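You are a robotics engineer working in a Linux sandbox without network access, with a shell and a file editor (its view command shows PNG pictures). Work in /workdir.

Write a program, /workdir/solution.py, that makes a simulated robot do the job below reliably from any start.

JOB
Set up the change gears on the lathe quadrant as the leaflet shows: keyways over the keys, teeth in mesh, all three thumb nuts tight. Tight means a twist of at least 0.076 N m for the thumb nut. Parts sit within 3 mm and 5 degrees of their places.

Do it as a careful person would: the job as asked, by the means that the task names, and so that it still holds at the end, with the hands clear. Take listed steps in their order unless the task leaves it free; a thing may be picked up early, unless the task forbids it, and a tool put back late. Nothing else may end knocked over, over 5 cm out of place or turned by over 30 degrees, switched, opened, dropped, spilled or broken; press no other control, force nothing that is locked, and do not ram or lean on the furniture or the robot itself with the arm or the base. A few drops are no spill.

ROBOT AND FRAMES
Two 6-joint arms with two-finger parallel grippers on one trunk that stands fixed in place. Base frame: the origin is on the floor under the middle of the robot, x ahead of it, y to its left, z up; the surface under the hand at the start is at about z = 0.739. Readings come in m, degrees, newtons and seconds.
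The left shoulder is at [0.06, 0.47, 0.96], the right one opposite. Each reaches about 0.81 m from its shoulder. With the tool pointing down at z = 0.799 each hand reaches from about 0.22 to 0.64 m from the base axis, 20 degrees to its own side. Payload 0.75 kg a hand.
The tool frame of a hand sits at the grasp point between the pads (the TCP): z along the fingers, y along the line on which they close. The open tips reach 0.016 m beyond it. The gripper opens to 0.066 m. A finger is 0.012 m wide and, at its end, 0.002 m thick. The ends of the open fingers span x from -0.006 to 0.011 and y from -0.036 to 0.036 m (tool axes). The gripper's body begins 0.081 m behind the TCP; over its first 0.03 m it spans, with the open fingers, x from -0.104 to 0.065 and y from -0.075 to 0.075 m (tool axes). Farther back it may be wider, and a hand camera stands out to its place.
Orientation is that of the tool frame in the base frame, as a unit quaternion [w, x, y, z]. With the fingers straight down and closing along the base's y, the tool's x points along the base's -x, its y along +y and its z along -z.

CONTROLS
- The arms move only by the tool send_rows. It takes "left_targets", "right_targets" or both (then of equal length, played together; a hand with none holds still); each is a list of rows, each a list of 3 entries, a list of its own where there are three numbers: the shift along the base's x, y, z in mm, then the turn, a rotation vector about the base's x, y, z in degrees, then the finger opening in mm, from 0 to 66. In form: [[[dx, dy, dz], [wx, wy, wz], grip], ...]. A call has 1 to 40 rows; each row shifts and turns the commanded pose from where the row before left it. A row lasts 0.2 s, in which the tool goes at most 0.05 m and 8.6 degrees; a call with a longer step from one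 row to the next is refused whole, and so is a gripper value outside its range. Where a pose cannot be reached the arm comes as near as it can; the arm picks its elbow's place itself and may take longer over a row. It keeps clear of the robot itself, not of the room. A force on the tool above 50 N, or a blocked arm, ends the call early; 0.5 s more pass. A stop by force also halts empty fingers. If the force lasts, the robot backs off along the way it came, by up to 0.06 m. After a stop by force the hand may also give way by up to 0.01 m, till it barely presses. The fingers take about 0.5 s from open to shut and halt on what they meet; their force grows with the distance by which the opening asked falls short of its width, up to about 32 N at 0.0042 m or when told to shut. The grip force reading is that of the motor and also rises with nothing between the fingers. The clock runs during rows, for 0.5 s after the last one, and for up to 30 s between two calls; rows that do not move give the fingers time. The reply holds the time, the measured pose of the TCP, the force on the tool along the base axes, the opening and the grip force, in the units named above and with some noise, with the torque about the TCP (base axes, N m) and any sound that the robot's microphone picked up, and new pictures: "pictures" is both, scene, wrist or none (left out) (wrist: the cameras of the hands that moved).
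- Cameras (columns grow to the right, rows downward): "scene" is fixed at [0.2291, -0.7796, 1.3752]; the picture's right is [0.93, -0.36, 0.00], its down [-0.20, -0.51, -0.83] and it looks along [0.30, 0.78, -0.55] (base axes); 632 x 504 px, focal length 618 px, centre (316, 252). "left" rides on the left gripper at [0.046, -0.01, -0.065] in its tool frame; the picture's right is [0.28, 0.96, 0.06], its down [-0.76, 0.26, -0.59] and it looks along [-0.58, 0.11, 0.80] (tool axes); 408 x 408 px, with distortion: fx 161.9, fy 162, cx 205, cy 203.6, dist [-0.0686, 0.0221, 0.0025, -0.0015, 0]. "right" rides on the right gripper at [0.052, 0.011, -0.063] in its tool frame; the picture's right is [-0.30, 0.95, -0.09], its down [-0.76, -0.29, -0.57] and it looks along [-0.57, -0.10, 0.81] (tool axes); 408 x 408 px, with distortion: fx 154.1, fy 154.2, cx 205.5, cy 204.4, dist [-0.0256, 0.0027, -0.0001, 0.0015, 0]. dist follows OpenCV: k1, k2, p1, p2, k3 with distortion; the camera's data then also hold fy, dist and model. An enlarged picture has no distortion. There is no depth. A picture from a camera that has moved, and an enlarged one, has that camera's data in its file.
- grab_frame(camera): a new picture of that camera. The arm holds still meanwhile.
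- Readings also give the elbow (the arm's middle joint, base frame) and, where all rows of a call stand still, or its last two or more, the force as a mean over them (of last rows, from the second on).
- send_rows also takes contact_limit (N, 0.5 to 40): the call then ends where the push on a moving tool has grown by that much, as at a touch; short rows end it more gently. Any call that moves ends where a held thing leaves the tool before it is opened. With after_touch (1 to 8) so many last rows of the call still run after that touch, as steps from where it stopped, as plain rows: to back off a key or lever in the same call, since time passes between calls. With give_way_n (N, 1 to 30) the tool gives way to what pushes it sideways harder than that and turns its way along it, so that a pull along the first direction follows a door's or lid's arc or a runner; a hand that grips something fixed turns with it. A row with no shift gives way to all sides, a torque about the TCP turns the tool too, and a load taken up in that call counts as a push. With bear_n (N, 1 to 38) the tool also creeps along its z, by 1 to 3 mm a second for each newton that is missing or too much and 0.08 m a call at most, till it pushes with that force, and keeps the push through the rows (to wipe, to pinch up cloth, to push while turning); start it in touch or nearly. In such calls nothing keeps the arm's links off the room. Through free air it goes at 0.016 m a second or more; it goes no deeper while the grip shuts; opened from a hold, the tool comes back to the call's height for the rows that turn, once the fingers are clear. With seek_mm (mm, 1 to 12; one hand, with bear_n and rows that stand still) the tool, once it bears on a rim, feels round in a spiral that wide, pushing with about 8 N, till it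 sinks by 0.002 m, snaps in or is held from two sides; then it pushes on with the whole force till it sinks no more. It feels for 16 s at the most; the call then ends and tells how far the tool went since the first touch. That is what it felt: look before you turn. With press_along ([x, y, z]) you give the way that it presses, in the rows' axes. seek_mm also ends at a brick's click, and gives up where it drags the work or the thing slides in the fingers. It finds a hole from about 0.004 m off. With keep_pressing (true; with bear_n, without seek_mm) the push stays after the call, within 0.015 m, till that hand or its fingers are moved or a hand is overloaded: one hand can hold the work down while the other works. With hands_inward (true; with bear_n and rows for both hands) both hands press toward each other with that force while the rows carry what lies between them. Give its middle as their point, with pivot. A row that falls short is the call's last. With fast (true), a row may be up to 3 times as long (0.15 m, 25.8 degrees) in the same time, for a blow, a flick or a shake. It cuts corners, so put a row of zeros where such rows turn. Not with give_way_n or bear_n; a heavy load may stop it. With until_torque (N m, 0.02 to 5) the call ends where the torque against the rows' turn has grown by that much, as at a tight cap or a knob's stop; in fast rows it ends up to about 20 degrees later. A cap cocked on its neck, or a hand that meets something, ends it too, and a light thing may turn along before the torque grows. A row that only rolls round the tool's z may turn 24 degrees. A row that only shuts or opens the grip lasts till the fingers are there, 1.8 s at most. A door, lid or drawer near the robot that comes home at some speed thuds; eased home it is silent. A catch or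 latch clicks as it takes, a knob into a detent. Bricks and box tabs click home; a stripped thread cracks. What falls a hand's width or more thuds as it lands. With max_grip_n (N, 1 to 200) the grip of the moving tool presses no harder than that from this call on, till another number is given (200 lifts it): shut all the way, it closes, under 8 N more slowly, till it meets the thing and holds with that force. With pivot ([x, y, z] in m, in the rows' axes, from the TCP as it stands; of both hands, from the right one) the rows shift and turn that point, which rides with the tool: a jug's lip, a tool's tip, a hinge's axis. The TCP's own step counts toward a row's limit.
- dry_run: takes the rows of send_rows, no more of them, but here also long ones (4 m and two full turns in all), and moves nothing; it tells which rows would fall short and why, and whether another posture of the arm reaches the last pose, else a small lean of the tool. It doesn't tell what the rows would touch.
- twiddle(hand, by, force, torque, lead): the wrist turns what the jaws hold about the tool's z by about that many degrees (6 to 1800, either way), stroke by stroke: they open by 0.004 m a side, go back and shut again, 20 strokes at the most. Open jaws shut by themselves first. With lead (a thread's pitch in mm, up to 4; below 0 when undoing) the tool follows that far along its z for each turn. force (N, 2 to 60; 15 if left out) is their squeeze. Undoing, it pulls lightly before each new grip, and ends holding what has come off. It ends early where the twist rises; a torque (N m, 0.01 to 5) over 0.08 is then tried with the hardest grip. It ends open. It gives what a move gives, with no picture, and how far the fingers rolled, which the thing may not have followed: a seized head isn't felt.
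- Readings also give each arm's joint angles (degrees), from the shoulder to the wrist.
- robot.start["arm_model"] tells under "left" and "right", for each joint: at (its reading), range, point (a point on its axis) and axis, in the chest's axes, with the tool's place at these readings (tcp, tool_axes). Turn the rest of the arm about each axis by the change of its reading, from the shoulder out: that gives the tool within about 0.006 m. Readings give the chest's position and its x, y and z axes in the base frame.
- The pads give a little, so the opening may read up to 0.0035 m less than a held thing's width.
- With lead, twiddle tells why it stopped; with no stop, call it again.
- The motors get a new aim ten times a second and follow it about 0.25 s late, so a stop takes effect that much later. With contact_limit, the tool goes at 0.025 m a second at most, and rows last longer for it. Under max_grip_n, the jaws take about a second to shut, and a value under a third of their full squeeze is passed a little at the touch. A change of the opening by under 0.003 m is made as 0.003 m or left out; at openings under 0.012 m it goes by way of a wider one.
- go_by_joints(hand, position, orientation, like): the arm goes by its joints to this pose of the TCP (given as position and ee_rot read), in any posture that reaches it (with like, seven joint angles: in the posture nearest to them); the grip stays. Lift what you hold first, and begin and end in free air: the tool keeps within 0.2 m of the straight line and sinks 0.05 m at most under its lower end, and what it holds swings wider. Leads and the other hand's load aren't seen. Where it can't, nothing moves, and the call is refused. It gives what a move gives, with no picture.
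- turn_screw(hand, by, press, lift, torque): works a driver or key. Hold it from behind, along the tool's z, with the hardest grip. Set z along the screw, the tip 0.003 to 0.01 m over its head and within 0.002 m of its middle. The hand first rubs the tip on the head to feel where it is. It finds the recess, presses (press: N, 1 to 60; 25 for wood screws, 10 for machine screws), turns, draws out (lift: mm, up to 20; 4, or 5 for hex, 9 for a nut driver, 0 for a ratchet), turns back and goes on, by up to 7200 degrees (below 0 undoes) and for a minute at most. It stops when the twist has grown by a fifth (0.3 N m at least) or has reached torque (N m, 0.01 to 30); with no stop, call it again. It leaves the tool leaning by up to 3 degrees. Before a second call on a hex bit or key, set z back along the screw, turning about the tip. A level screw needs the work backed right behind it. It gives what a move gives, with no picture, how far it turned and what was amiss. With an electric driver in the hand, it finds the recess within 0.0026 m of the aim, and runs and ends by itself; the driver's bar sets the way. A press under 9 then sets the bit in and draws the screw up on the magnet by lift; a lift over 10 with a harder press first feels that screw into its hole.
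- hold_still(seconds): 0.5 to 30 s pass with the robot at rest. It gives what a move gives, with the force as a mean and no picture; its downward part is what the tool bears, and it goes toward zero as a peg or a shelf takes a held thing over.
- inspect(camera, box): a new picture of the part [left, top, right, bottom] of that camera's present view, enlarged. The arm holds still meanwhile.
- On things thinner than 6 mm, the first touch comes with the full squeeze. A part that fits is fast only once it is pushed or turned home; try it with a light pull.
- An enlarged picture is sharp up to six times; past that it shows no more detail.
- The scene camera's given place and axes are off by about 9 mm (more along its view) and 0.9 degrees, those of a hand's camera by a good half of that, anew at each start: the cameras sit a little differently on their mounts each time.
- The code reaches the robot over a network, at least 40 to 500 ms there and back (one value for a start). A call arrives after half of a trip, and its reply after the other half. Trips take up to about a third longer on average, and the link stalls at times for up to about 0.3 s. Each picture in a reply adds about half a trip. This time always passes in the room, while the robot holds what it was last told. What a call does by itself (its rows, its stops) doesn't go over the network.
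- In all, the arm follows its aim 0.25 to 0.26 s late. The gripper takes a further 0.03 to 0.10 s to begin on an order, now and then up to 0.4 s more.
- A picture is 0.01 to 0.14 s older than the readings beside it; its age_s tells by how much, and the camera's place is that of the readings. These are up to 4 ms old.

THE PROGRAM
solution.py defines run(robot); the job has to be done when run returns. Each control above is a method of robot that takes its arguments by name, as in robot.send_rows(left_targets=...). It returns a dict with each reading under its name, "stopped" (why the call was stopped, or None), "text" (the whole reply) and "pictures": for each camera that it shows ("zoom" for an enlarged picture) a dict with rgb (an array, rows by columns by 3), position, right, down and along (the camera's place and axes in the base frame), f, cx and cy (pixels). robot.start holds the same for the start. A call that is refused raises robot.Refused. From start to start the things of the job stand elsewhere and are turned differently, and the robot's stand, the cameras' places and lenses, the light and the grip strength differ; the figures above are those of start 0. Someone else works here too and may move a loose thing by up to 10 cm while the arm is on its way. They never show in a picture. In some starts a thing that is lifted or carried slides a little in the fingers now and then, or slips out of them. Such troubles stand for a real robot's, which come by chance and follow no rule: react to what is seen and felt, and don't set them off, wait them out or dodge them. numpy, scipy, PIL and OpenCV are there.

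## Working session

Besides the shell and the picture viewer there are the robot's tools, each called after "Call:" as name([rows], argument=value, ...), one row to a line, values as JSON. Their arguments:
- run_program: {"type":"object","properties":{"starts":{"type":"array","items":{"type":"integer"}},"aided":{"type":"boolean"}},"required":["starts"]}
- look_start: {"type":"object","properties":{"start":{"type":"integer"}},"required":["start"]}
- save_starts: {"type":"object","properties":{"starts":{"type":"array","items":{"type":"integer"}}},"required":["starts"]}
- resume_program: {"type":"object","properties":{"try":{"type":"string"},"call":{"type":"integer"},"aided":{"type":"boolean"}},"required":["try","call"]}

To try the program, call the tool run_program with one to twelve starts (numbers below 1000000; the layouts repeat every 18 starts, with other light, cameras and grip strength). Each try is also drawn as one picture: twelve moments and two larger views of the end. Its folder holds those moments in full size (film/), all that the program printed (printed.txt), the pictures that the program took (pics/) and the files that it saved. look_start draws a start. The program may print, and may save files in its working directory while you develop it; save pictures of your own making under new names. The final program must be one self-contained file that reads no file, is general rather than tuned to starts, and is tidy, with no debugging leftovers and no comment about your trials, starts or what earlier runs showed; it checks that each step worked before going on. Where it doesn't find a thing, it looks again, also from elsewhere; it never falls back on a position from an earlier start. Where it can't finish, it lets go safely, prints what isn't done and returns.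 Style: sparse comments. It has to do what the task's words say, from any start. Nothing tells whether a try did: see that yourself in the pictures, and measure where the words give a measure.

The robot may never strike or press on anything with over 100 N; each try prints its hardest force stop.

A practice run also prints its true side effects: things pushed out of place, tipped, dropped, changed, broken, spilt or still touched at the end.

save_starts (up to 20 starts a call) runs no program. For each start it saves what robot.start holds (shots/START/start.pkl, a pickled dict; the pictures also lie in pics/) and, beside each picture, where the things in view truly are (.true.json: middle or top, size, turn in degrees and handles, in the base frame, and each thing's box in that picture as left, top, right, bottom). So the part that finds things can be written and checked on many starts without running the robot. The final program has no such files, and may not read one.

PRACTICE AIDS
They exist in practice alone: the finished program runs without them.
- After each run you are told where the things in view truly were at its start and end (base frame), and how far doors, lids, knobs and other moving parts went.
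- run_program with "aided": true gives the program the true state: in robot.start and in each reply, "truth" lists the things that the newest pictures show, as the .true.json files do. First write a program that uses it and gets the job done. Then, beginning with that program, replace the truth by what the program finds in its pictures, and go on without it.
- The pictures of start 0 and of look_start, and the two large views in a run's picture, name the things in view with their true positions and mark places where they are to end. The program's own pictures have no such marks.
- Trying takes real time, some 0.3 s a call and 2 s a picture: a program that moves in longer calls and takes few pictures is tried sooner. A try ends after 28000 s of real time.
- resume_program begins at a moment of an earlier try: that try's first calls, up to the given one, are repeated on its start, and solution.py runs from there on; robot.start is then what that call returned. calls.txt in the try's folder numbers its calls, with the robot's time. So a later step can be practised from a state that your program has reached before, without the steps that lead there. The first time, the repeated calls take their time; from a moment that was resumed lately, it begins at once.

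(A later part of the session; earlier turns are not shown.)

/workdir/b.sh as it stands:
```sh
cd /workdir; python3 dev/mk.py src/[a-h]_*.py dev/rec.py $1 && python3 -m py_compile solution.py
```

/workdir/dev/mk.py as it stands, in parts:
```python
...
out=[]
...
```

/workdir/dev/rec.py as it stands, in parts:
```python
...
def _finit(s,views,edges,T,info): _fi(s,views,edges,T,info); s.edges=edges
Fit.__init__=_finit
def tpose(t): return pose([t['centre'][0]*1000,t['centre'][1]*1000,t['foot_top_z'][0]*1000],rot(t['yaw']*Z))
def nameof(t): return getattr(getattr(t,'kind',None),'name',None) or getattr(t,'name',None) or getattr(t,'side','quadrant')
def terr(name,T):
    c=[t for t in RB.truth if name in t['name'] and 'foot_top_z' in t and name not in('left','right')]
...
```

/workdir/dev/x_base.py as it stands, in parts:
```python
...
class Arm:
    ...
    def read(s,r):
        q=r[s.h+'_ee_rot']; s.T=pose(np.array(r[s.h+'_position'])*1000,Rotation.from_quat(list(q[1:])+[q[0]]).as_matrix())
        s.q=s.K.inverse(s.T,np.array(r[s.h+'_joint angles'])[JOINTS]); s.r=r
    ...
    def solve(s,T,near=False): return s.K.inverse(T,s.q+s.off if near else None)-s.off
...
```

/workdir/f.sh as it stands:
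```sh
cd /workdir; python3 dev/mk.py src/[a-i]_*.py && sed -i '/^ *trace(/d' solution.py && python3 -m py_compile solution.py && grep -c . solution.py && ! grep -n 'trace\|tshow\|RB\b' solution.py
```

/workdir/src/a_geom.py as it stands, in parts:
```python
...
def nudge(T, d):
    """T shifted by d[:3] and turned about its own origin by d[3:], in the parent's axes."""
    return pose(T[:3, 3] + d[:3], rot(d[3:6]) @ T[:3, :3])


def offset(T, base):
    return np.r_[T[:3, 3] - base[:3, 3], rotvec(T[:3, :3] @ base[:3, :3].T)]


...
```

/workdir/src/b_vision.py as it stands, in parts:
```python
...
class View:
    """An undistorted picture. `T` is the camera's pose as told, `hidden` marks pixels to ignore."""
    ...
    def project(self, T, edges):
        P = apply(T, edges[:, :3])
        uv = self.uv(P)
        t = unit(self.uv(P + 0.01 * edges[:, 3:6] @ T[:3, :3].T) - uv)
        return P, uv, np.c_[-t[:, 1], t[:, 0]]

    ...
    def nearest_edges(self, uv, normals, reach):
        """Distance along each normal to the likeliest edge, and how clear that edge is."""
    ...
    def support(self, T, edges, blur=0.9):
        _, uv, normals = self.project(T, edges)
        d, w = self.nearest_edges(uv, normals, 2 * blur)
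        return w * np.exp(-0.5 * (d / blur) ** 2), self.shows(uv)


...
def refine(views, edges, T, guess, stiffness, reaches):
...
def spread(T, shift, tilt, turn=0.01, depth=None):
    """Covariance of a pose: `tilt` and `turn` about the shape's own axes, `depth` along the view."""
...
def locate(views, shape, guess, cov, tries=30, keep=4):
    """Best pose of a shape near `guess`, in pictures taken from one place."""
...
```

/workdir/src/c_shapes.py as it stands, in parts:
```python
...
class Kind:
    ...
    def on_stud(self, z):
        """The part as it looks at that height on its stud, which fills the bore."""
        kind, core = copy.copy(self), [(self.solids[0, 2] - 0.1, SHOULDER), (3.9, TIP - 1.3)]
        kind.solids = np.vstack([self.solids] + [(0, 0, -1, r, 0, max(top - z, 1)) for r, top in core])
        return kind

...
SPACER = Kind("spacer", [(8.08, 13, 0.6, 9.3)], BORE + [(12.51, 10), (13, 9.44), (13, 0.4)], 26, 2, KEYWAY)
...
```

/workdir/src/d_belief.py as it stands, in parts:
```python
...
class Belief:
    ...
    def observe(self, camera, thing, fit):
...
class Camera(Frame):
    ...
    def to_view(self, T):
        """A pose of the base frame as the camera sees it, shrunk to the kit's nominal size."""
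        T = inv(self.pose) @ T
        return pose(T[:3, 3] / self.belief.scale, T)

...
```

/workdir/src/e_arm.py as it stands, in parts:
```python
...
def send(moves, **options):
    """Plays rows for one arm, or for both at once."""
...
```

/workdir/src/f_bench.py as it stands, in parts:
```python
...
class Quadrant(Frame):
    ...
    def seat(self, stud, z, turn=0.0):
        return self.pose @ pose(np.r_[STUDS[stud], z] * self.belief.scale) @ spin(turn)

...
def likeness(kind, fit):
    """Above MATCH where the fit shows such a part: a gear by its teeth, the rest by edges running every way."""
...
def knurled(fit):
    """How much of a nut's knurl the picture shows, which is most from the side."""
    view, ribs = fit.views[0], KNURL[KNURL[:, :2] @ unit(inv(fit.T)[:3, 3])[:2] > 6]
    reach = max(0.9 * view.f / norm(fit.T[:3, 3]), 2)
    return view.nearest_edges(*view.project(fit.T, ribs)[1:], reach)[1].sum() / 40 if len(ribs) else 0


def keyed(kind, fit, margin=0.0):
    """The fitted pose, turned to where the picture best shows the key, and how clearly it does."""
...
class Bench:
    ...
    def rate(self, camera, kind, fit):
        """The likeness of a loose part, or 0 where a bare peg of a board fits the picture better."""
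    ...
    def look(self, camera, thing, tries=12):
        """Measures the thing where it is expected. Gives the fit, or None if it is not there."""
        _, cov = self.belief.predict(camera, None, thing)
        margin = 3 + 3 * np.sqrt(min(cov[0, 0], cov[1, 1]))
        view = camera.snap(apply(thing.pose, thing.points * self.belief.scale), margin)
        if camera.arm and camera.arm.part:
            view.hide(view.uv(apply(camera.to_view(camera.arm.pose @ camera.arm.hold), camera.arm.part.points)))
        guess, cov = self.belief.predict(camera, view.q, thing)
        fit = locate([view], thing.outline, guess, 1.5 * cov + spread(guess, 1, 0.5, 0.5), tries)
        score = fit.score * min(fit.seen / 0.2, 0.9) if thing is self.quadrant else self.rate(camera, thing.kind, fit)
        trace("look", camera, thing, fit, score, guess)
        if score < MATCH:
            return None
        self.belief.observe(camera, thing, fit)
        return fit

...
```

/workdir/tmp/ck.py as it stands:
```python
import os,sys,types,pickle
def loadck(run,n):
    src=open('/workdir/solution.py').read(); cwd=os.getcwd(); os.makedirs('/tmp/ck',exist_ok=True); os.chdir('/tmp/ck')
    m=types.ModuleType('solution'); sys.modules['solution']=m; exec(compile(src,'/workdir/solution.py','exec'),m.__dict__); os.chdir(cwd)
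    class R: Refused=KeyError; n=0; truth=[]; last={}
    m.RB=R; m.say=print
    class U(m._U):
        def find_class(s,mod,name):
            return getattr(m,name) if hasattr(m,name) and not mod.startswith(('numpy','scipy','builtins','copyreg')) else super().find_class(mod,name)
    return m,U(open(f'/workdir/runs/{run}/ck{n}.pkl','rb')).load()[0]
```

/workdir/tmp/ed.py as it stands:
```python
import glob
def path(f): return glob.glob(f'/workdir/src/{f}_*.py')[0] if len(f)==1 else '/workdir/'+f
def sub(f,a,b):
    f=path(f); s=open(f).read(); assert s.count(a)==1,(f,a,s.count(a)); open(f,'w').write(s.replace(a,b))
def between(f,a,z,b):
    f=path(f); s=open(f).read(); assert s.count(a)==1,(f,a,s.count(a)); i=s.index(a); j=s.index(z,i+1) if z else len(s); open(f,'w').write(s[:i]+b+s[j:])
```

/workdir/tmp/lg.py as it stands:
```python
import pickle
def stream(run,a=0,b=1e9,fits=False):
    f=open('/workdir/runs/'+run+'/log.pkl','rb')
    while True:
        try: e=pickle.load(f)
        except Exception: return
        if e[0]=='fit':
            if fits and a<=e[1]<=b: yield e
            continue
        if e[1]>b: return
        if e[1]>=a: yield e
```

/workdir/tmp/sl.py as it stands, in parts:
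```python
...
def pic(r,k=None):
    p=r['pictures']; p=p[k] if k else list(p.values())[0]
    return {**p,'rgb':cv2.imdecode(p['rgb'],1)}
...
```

```bash
cd /workdir/tmp; python3 -c "
from lg import *
import cv2,numpy as np
ims=[]
for e in stream('047_start27',806,846):
    if e[1] in(806,809,843,846): ims.append(cv2.resize(cv2.imdecode(e[3]['pictures']['zoom']['rgb'],1)[...,::-1],(380,380)))
cv2.imwrite('a.png',np.hstack(ims))"
```

```text
(no output)
```

View /workdir/tmp/a.png

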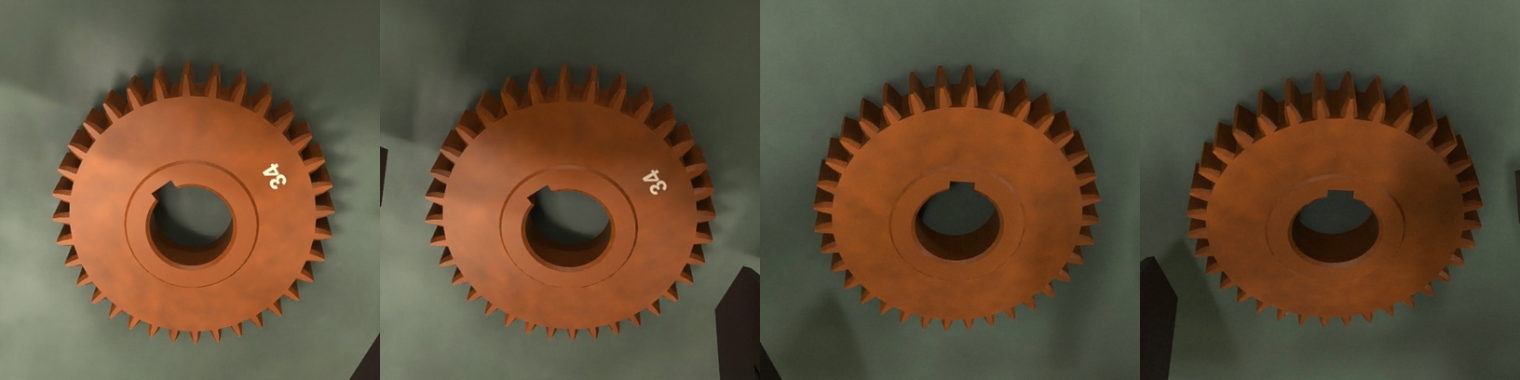

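```bash
cd /workdir; cat src/a_geom.py src/b_vision.py src/d_belief.py; cat dev/mk.py
```

```text
"""Sets up the change gears on the lathe quadrant. Lengths are in mm, angles in degrees."""
import contextlib
import copy
import itertools

import cv2
import numpy as np
from numpy.linalg import inv, norm
from scipy.optimize import minimize
from scipy.spatial import ConvexHull
from scipy.spatial.transform import Rotation

X, Y, Z = np.eye(3)


class Setback(Exception):
    """A step did not work, but may at another try."""


class Failure(Exception):
    """The job cannot be finished."""


# ---------------------------------------------------------------- geometry

def rot(v):
    return Rotation.from_rotvec(np.radians(v)).as_matrix()


def rotvec(R):
    return np.degrees(Rotation.from_matrix(R[:3, :3]).as_rotvec())


def pose(p=(0, 0, 0), R=np.eye(3)):
    T = np.eye(4)
    T[:3, :3], T[:3, 3] = R[:3, :3], p
    return T


def spin(a):
    return pose(R=rot(a * Z))


def apply(T, P):
    return np.asarray(P) @ T[:3, :3].T + T[:3, 3]


def nudge(T, d):
    """T shifted by d[:3] and turned about its own origin by d[3:], in the parent's axes."""
    return pose(T[:3, 3] + d[:3], rot(d[3:6]) @ T[:3, :3])


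def offset(T, base):
    return np.r_[T[:3, 3] - base[:3, 3], rotvec(T[:3, :3] @ base[:3, :3].T)]


def raised(T, dz):
    return pose(T[:3, 3] + dz * Z, T)


def around(p, r):
    return p + np.array(list(itertools.product((-1, 1), repeat=3))) * r


def unit(v):
    return v / np.maximum(norm(v, axis=-1, keepdims=True), 1e-9)


def wrap(a, period=360.0):
    return (a + period / 2) % period - period / 2


def heading(v):
    return np.degrees(np.arctan2(v[1], v[0]))


def angle(a, b):
    return np.degrees(np.arctan2(norm(np.cross(a, b)), np.dot(a, b)))


def level(T):
    return pose(T[:3, 3], spin(heading(T[:3, 0])))
from a_geom import *
#---


# ---------------------------------------------------------------- fitting shapes to pictures

class View:
    """An undistorted picture. `T` is the camera's pose as told, `hidden` marks pixels to ignore."""

    def __init__(self, pic):
        self.rgb, self.f = pic["rgb"], pic["f"]
        self.c = np.array([pic["cx"], pic["cy"]]) - 0.5
        self.size = np.array(self.rgb.shape[1::-1])
        axes = np.array([pic["right"], pic["down"], pic["along"]]).T
        self.T = pose(np.array(pic["position"]) * 1000, Rotation.from_matrix(axes).as_matrix())
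        self.hidden = np.zeros(self.rgb.shape[:2], np.uint8)
        log = cv2.log(cv2.GaussianBlur(self.rgb.astype(np.float32), (0, 0), 0.8) + 20)
        self.tone = cv2.transform(log, np.float32([[.3, .55, .15], [1.2, -1.2, 0], [.4, .4, -.8]]))
        self.maps, self.q = {}, None

    def uv(self, P):
        return self.f * P[..., :2] / np.maximum(P[..., 2:], 1.0) + self.c

    def rays(self, uv):
        d = (np.asarray(uv, float) - self.c) / self.f
        return unit(np.concatenate([d, np.ones_like(d[..., :1])], -1))

    def shows(self, uv):
        i = np.clip(uv, 0, self.size - 1).round().astype(int)
        return ((uv > 2) & (uv < self.size - 3)).all(-1) & (self.hidden[i[..., 1], i[..., 0]] == 0)

    def hide(self, uv):
        hull = cv2.convexHull(np.int32(np.clip(uv, -30000, 30000)))
        cv2.fillConvexPoly(self.hidden, hull, 1)
        cv2.polylines(self.hidden, [hull], True, 1, 7)

    def hide_edges(self, T, edges, width):
        ends = apply(T, edges[:, None, :3] + edges[:, None, 3:] * [[-1.3], [1.3]])
        for (a, b), depth in zip(self.uv(ends).round().astype(int).tolist(), ends[:, 0, 2]):
            cv2.line(self.hidden, a, b, 1, int(width * self.f / depth) + 2)

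    def sample(self, uv, image=None):
        grid = np.float32(uv).reshape(-1, uv.shape[-2], 2)
        out = cv2.remap(self.tone if image is None else image, grid, None, cv2.INTER_LINEAR,
                        borderMode=cv2.BORDER_REPLICATE)
        return out.reshape(uv.shape[:-1] + out.shape[2:])

    def project(self, T, edges):
        P = apply(T, edges[:, :3])
        uv = self.uv(P)
        t = unit(self.uv(P + 0.01 * edges[:, 3:6] @ T[:3, :3].T) - uv)
        return P, uv, np.c_[-t[:, 1], t[:, 0]]

    def edge_maps(self, step):
        """Evidence for an edge in each of eight directions, on a grid of `step` pixels."""
        if step not in self.maps:
            tone = cv2.GaussianBlur(self.tone, (0, 0), max(0.3 * step, step - 2.2))
            gx, gy = cv2.Sobel(tone, -1, 1, 0) / 8, cv2.Sobel(tone, -1, 0, 1) / 8
            xx, xy, yy = (cv2.transform(g, np.ones((1, 3))) for g in (gx * gx, gx * gy, gy * gy))
            power, maps = xx + yy + 1e-9, []
            for a in np.arange(8) * np.pi / 8:
                c, s = float(np.cos(a)), float(np.sin(a))
                share = (c * c * xx + 2 * c * s * xy + s * s * yy) / power
                m = cv2.pow(share, 6) * power / (power + 0.015 ** 2)
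                m = cv2.GaussianBlur(m, (0, 0), 0.5 * step) - 0.7 * cv2.blur(m, (8 * step + 9,) * 2)
                maps.append((m * (self.hidden == 0))[::step, ::step])
            self.maps[step] = np.array(maps)
        return self.maps[step]

    def nearest_edges(self, uv, normals, reach):
        """Distance along each normal to the likeliest edge, and how clear that edge is."""
        k = np.arange(-reach - 1.5, reach + 1.6, 0.5)
        grid = uv[:, None] + normals[:, None] * k[:, None]
        along = 1.5 * np.c_[normals[:, 1], -normals[:, 0]][:, None]
        left, mid, right = (self.sample(grid + j * along) for j in (-1, 0, 1))
        profile = (left + mid + right) / 3
        slope = norm(profile[:, 2:] - profile[:, :-2], axis=2)
        askew = norm(right - left, axis=2)[:, 2:-2] / 3
        a, b, c = slope[:, :-2], slope[:, 1:-1], slope[:, 2:]
        peak = (b >= a) & (b > c)
        at = np.where(peak, k[2:-2] + 0.25 * (a - c) / np.minimum(a - 2 * b + c, -1e-9), 0)
        clear = peak * b * b / (b * b + 0.02 ** 2 + 6 * askew ** 2)
        best = np.arange(len(uv)), (clear * np.exp(-0.5 * (at / (0.6 * reach)) ** 2)).argmax(1)
        return at[best], clear[best] * self.shows(uv)

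    def support(self, T, edges, blur=0.9):
        _, uv, normals = self.project(T, edges)
        d, w = self.nearest_edges(uv, normals, 2 * blur)
        return w * np.exp(-0.5 * (d / blur) ** 2), self.shows(uv)


def slide(view, T, edges, reach, step):
    """Scores of the shape's outline for every shift of up to `reach` grid cells."""
    maps = view.edge_maps(step)
    _, uv, normals = view.project(T, edges)
    bins = np.round(np.arctan2(normals[:, 1], normals[:, 0]) * 8 / np.pi).astype(int) % 8
    cells = {tuple(cell) for cell in np.c_[np.round(uv / step).astype(int) - reach, bins].tolist()}
    n = 2 * reach + 1
    total = np.zeros((n, n), np.float32)
    for x, y, k in cells:
        x0, y0, x1, y1 = max(x, 0), max(y, 0), min(x + n, maps.shape[2]), min(y + n, maps.shape[1])
        if x0 < x1 and y0 < y1:
            total[y0 - y:y1 - y, x0 - x:x1 - x] += maps[k, y0:y1, x0:x1]
    return total / len(cells)


def shifted(view, T, pixels, depth):
    return pose(np.r_[pixels, 0] * depth / view.f) @ T


def refine(views, edges, T, guess, stiffness, reaches):
    for reach in reaches:
        rows = []
        for view in views:
            P, uv, normals = view.project(T, edges)
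            d, w = view.nearest_edges(uv, normals, reach)
            G = np.c_[normals * view.f, -(normals * (uv - view.c)).sum(1)] / np.maximum(P[:, 2:], 1)
            rows.append(np.c_[G, np.radians(np.cross(P - T[:3, 3], G)), d, w])
        rows = np.vstack(rows)
        J, d, x, noise = rows[:, :6], rows[:, 6], np.zeros(6), max(0.4 * reach, 0.8)
        pull = stiffness @ offset(T, guess)
        for _ in range(4):
            w = rows[:, 7] / (1 + ((d - J @ x) / noise) ** 2) ** 2 / (2 * noise) ** 2
            x = np.linalg.solve(J.T @ (J * w[:, None]) + stiffness, J.T @ (w * d) - pull)
        T = nudge(T, x)
    return T, J.T @ (J * w[:, None])


class Fit:
    """A shape's pose in the camera's frame, with the share of its outline in view and borne out."""

    def __init__(self, views, edges, T, info):
        hits, shown = (np.concatenate(x) for x in zip(*(v.support(T, edges) for v in views)))
        self.T, self.info, self.views = T, info, views
        self.seen, self.score = shown.mean(), hits.sum() / (shown.sum() + 10)
        self.merit = (hits - 0.15 * shown).mean()


def spread(T, shift, tilt, turn=0.01, depth=None):
    """Covariance of a pose: `tilt` and `turn` about the shape's own axes, `depth` along the view."""
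    ray, axis = unit(T[:3, 3]), T[:3, 2]
    C = np.diag([shift ** 2] * 3 + [tilt ** 2] * 3).astype(float)
    C[:3, :3] += ((depth or shift) ** 2 - shift ** 2) * np.outer(ray, ray)
    C[3:, 3:] += (turn ** 2 - tilt ** 2) * np.outer(axis, axis)
    return C


def locate(views, shape, guess, cov, tries=30, keep=4):
    """Best pose of a shape near `guess`, in pictures taken from one place."""
    view, edges, stiffness = views[0], shape(inv(guess)[:3, 3]), inv(cov)
    P = apply(guess, edges[:, :3])
    inside = ((view.uv(P) > -60) & (view.uv(P) < view.size + 60)).all(1) & (P[:, 2] > 15)
    if inside.sum() < 12:
        return Fit(views, edges, guess, np.zeros((6, 6)))
    depth, few = np.median(P[inside, 2]), edges[inside][::1 + inside.sum() // 220]
    pixels = min(2.5 * np.sqrt(min(cov[0, 0], cov[1, 1])) * view.f / depth + 6, 200)
    step, found = 2 if pixels < 50 else 3, []
    reach = int(pixels / step)
    draws = np.random.default_rng(1).standard_normal((tries, 6)) @ np.linalg.cholesky(cov).T
    ray = unit(guess[:3, 3])
    draws[:, :3], draws[0] = np.outer(draws[:, :3] @ ray, ray), 0
    k = np.arange(-reach, reach + 1) / reach
    fade = 1 - 0.1 * (k[:, None] ** 2 + k ** 2)
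    for d in draws:
        T = nudge(guess, d)
        _, top, _, at = cv2.minMaxLoc(slide(view, T, few, reach, step) * fade)
        found.append((top, shifted(view, T, (np.array(at) - reach) * step, depth)))
    found.sort(key=lambda f: -f[0])
    starts, fits = [guess] + [f[1] for f in found[:keep]], []
    for _ in range(3):
        fits += [Fit([view], few, *refine([view], few, T, guess, stiffness, (6, 4, 3, 2))) for T in starts]
        T = max(fits, key=lambda f: f.merit - 0.002 * offset(f.T, guess) @ stiffness @ offset(f.T, guess)).T
        starts = [pose(T[:3, 3] * k, T) for k in (0.984, 1.016)]
    edges = shape(inv(T)[:3, 3])
    return Fit(views, edges, *refine(views, edges, T, guess, stiffness, (4, 2.5, 2, 2)))
from c_shapes import *
#---


# ---------------------------------------------------------------- what is known, and how well

def both(R):
    return np.kron(np.eye(2), R[:3, :3])


def lever(r):
    """Carries a small shift and turn over to a point `r` away."""
    L = np.eye(6)
    L[:3, 3:] = np.radians(np.cross(np.eye(3), r)).T
    return L


class Belief:
    """One Gaussian over the joints' offsets, the cameras' mounts, the kit's size and the things' poses."""
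    SIZE = 120

    def __init__(self):
        self.x, self.cov = np.zeros(self.SIZE), np.eye(self.SIZE)
        self.used, self.sightings = 0, []
        self.reserve([0.05])

    @property
    def scale(self):
        return 1 + self.x[0]

    def reserve(self, sigmas):
        block = slice(self.used, self.used + len(sigmas))
        self.used = block.stop
        self.loosen(block, sigmas, forget=True)
        return block

    def loosen(self, block, sigmas, forget=False):
        if forget:
            self.x[block] = self.cov[block] = self.cov[:, block] = 0
        self.cov[block, block] += np.diag(np.square(sigmas))
        self.prior, self.sightings = (self.x.copy(), inv(self.cov)), []

    def expect(self, camera, q, thing):
        """The thing's pose before the camera, its derivative, and the noise that no fit can undo."""
        (C, dC), (T, dT) = camera.state(q), thing.state(q)
        scale = self.scale if thing.scaled else 1
        seen, A = inv(C) @ T, both(C.T) / np.repeat([scale, 1], 3)[:, None]
        seen[:3, 3] /= scale
        B = A @ lever(T[:3, 3] - C[:3, 3])
        J = A @ dT - B @ dC
        J[:3, 0] = -seen[:3, 3] / scale * thing.scaled
        noise, far = B * np.repeat([0.15, 0.08], 3) ** 2 @ B.T, norm(seen[:3, 3])
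        return seen, J, noise + spread(seen, 0.05, 60 * thing.blur, 0.1, thing.blur * far * (1 + far / 600))

    def predict(self, camera, q, thing):
        seen, J, noise = self.expect(camera, q, thing)
        return seen, J @ self.cov @ J.T + noise

    def observe(self, camera, thing, fit):
        self.sightings.append((camera, thing, fit))
        for _ in range(2):
            H, g = self.prior[1].copy(), self.prior[1] @ (self.prior[0] - self.x)
            for camera, thing, fit in self.sightings:
                seen, J, noise = self.expect(camera, fit.views[0].q, thing)
                W = fit.info @ inv(np.eye(6) + noise @ fit.info)
                H += J.T @ W @ J
                g += J.T @ W @ offset(fit.T, seen)
            self.cov = inv((H + H.T) / 2)
            self.x += self.cov @ g


class Frame:
    """Something whose pose the belief keeps. `blur` is the share by which its apparent size may be off."""
    scaled, blur = True, 0.002

    def __init__(self, belief, base=np.eye(4), sigmas=np.ones(6)):
        self.belief, self.base, self.block = belief, base, belief.reserve(sigmas)

    def state(self, q=None):
        return nudge(self.base, self.belief.x[self.block]), np.eye(Belief.SIZE)[self.block]

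    @property
    def pose(self):
        return self.state()[0]

    def put(self, T, shift, rise, turn, tilt=0.02):
        self.base = T
        self.belief.loosen(self.block, [shift, shift, rise, tilt, tilt, turn], forget=True)

    def loosen(self, shift, rise, turn, now=None, tilt=0):
        """Allows that the thing has moved, to about `now` if that is given."""
        if now is not None:
            self.base = nudge(now, -self.belief.x[self.block])
        self.belief.loosen(self.block, [shift, shift, rise, tilt, tilt, turn])


class Camera(Frame):
    """The fixed camera, or the one that rides on `arm`."""

    def __init__(self, robot, name, belief, arm=None):
        self.robot, self.name, self.arm = robot, name, arm
        self.wide = View(robot.start["pictures"][name])
        if arm:
            super().__init__(belief, inv(arm.read) @ self.wide.T, [3.5, 3.5, 5, 0.5, 0.5, 0.5])
        else:
            super().__init__(belief, self.wide.T, [8, 8, 8, 0.7, 0.7, 0.7])

    def state(self, q=None):
        M, dM = super().state()
        if not self.arm:
            return M, dM
        T, dT = self.arm.state(q)
        return T @ M, lever(T[:3, :3] @ M[:3, 3]) @ dT + both(T) @ dM

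    @property
    def mount(self):
        return super().state()[0]

    def to_view(self, T):
        """A pose of the base frame as the camera sees it, shrunk to the kit's nominal size."""
        T = inv(self.pose) @ T
        return pose(T[:3, 3] / self.belief.scale, T)

    def to_base(self, T):
        return self.pose @ pose(T[:3, 3] * self.belief.scale, T)

    def snap(self, points, margin=0.0):
        """An enlarged picture that takes in these points."""
        size, P = self.wide.size, apply(inv(self.pose), points)
        uv = self.wide.uv(np.vstack([P + (X + Y) * margin, P - (X + Y) * margin])).clip(0, size)
        half = size / 2 * np.clip(1.05 * (np.ptp(uv, axis=0) / size).max(), 1 / 6, 1)
        middle = np.clip((uv.min(0) + uv.max(0)) / 2, half, size - half)
        box = np.r_[middle - half, middle + half].round().astype(int).tolist()
        view = View(self.robot.inspect(camera=self.name, box=box)["pictures"]["zoom"])
        if self.arm:
            view.q = self.arm.q = self.arm.chain.inverse(view.T @ inv(self.base), self.arm.q)
            for side in (-1, 1):
                tip, back = (view.uv(apply(inv(self.mount), finger(self.arm.opening, side, k))) for k in (0, 1))
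                view.hide(np.vstack([tip, tip + 6 * (back - tip)]))
        return view
import sys
out=[]
for f in sys.argv[1:]:
    s=open(f).read(); out.append(s.split('#---\n',1)[-1])
open('/workdir/solution.py','w').write(''.join(out))
```

```bash
cd /workdir; sh f.sh; awk 'length>120{print FILENAME":"FNR": "length}' solution.py; cat > tmp/un.py <<'E'
import ast,re,collections
s=open('/workdir/solution.py').read(); t=ast.parse(s)
loads=collections.Counter(); stores=set()
for n in ast.walk(t):
    if isinstance(n,ast.Name): (loads.update([n.id]) if isinstance(n.ctx,ast.Load) else stores.add(n.id))
    elif isinstance(n,ast.Attribute): (loads.update([n.attr]) if isinstance(n.ctx,ast.Load) else stores.add(n.attr))
    elif isinstance(n,(ast.FunctionDef,ast.ClassDef)): stores.add(n.name)
    elif isinstance(n,ast.alias): stores.add((n.asname or n.name))
print('unused',[x for x in stores if not loads[x] and not x.startswith('_')])
import builtins
for f in ast.walk(t):
    if isinstance(f,ast.FunctionDef):
        L={n.id for n in ast.walk(f) if isinstance(n,ast.Name) and isinstance(n.ctx,ast.Load)}
        S={n.id for n in ast.walk(f) if isinstance(n,ast.Name) and isinstance(n.ctx,ast.Store)}|{a.arg for a in f.args.args}
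        u=[x for x in S-L if x not in('_','self')]
        if u: print(f.name,u)
args={a.arg for n in ast.walk(t) if isinstance(n,ast.arguments) for a in n.args+[x for x in (n.vararg,n.kwarg) if x]}|{n.name for n in ast.walk(t) if isinstance(n,ast.ExceptHandler)}
print('undefined',{n.id for n in ast.walk(t) if isinstance(n,ast.Name)}-stores-args-set(dir(builtins)))
E
python3 tmp/un.py; grep -n '\*\*options' solution.py
```

```text
1531
unused ['run']
state ['q']
undefined set()
641:def send(moves, **options):
647:        reply = arms[0].robot.send_rows(**{f"{arm.side}_targets": moves[arm][i:i + 40] for arm in arms}, **options)
798:    def roll(self, by, lead=0.0, step=7.5, **options):
801:        send({self: self.rows(poses, turn=step + 0.5)}, **options)
```

```bash
cd /workdir; cp -r src tmp/src_047; cd tmp; cat > e.py <<'E'
from ed import *
sub('e',"def send(moves, **options):","def send(moves):")
sub('e',"for arm in arms}, **options)","for arm in arms})")
sub('e',"step=7.5, **options):","step=7.5):")
sub('e',"turn=step + 0.5)}, **options)","turn=step + 0.5)})")
between('b',"def refine(views","def spread(",'''def refine(view, edges, T, guess, stiffness, reaches):
    for reach in reaches:
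        P, uv, normals = view.project(T, edges)
        d, clear = view.nearest_edges(uv, normals, reach)
        G = np.c_[normals * view.f, -(normals * (uv - view.c)).sum(1)] / np.maximum(P[:, 2:], 1)
        J, x, noise = np.c_[G, np.radians(np.cross(P - T[:3, 3], G))], np.zeros(6), max(0.4 * reach, 0.8)
        pull = stiffness @ offset(T, guess)
        for _ in range(4):
            w = clear / (1 + ((d - J @ x) / noise) ** 2) ** 2 / (2 * noise) ** 2
            x = np.linalg.solve(J.T @ (J * w[:, None]) + stiffness, J.T @ (w * d) - pull)
        T = nudge(T, x)
    return Fit(view, edges, T, J.T @ (J * w[:, None]))


class Fit:
    """A shape's pose in the camera's frame, with the share of its outline in view and borne out."""

    def __init__(self, view, edges, T, info):
        hits, shown = view.support(T, edges)
        self.T, self.info, self.view = T, info, view
        self.seen, self.score = shown.mean(), hits.sum() / (shown.sum() + 10)
        self.merit = (hits - 0.15 * shown).mean()


''')
sub('b',"def locate(views,","def locate(view,")
sub('b',"near `guess`, in pictures taken from one place.","near `guess`.")
sub('b',"view, edges, stiffness = views[0], shape(","edges, stiffness = shape(")
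sub('b',"return Fit(views, edges, guess,","return Fit(view, edges, guess,")
sub('b',"Fit([view], few, *refine([view], few, T, guess, stiffness, (6, 4, 3, 2)))","refine(view, few, T, guess, stiffness, (6, 4, 3, 2))")
sub('b',"Fit(views, edges, *refine(views, edges, T, guess, stiffness, (4, 2.5, 2, 2)))","refine(view, edges, T, guess, stiffness, (4, 2.5, 2, 2))")
for f in 'd','f','dev/rec.py':
    s=open(path(f)).read(); open(path(f),'w').write(s.replace('.views[0]','.view').replace('fit.views','fit.view').replace('locate([view]','locate(view'))
sub('dev/rec.py',"Fit.__init__=_finit\n","Fit.__init__=_finit\ndef _fset(s,d): s.__dict__.update(d); s.view=d['views'][0] if 'views' in d else d['view']\nFit.__setstate__=_fset\n")
E
python3 e.py; cd ..; grep -n 'views' src/*.py; sh f.sh; python3 tmp/un.py; sh b.sh; cd tmp; cat > t1.py <<'E'
from ck import *
from lg import *
from sl import pic
m,J=loadck('047_start49',807)
e=next(stream('047_start49',807,807)); v=m.View(pic(e[3])); cam=J.arms[0].camera
g=cam.to_view(J.quadrant.seat('A',m.UPPER,J.keys['A']))
f=m.locate(v,m.SPACER.on_stud(m.UPPER).outline,g,m.spread(g,1.5,2,3)); print(f.score,m.likeness(m.SPACER,f),m.offset(f.T,g),m.keyed(m.SPACER,f)[1],m.knurled(f),J.rate(cam,m.NUT,f))
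v.q=J.arms[0].q; J.belief.observe(cam,J.parts[7],f)
E
python3 t1.py
```

```text
1527
unused ['run']
state ['q']
undefined set()
0.7079219824421757 0.7427501929028724 [-0.37  0.44 -0.14  0.04 -0.09 -0.06] 12.966397719196909 0 0.27897302747209124
```

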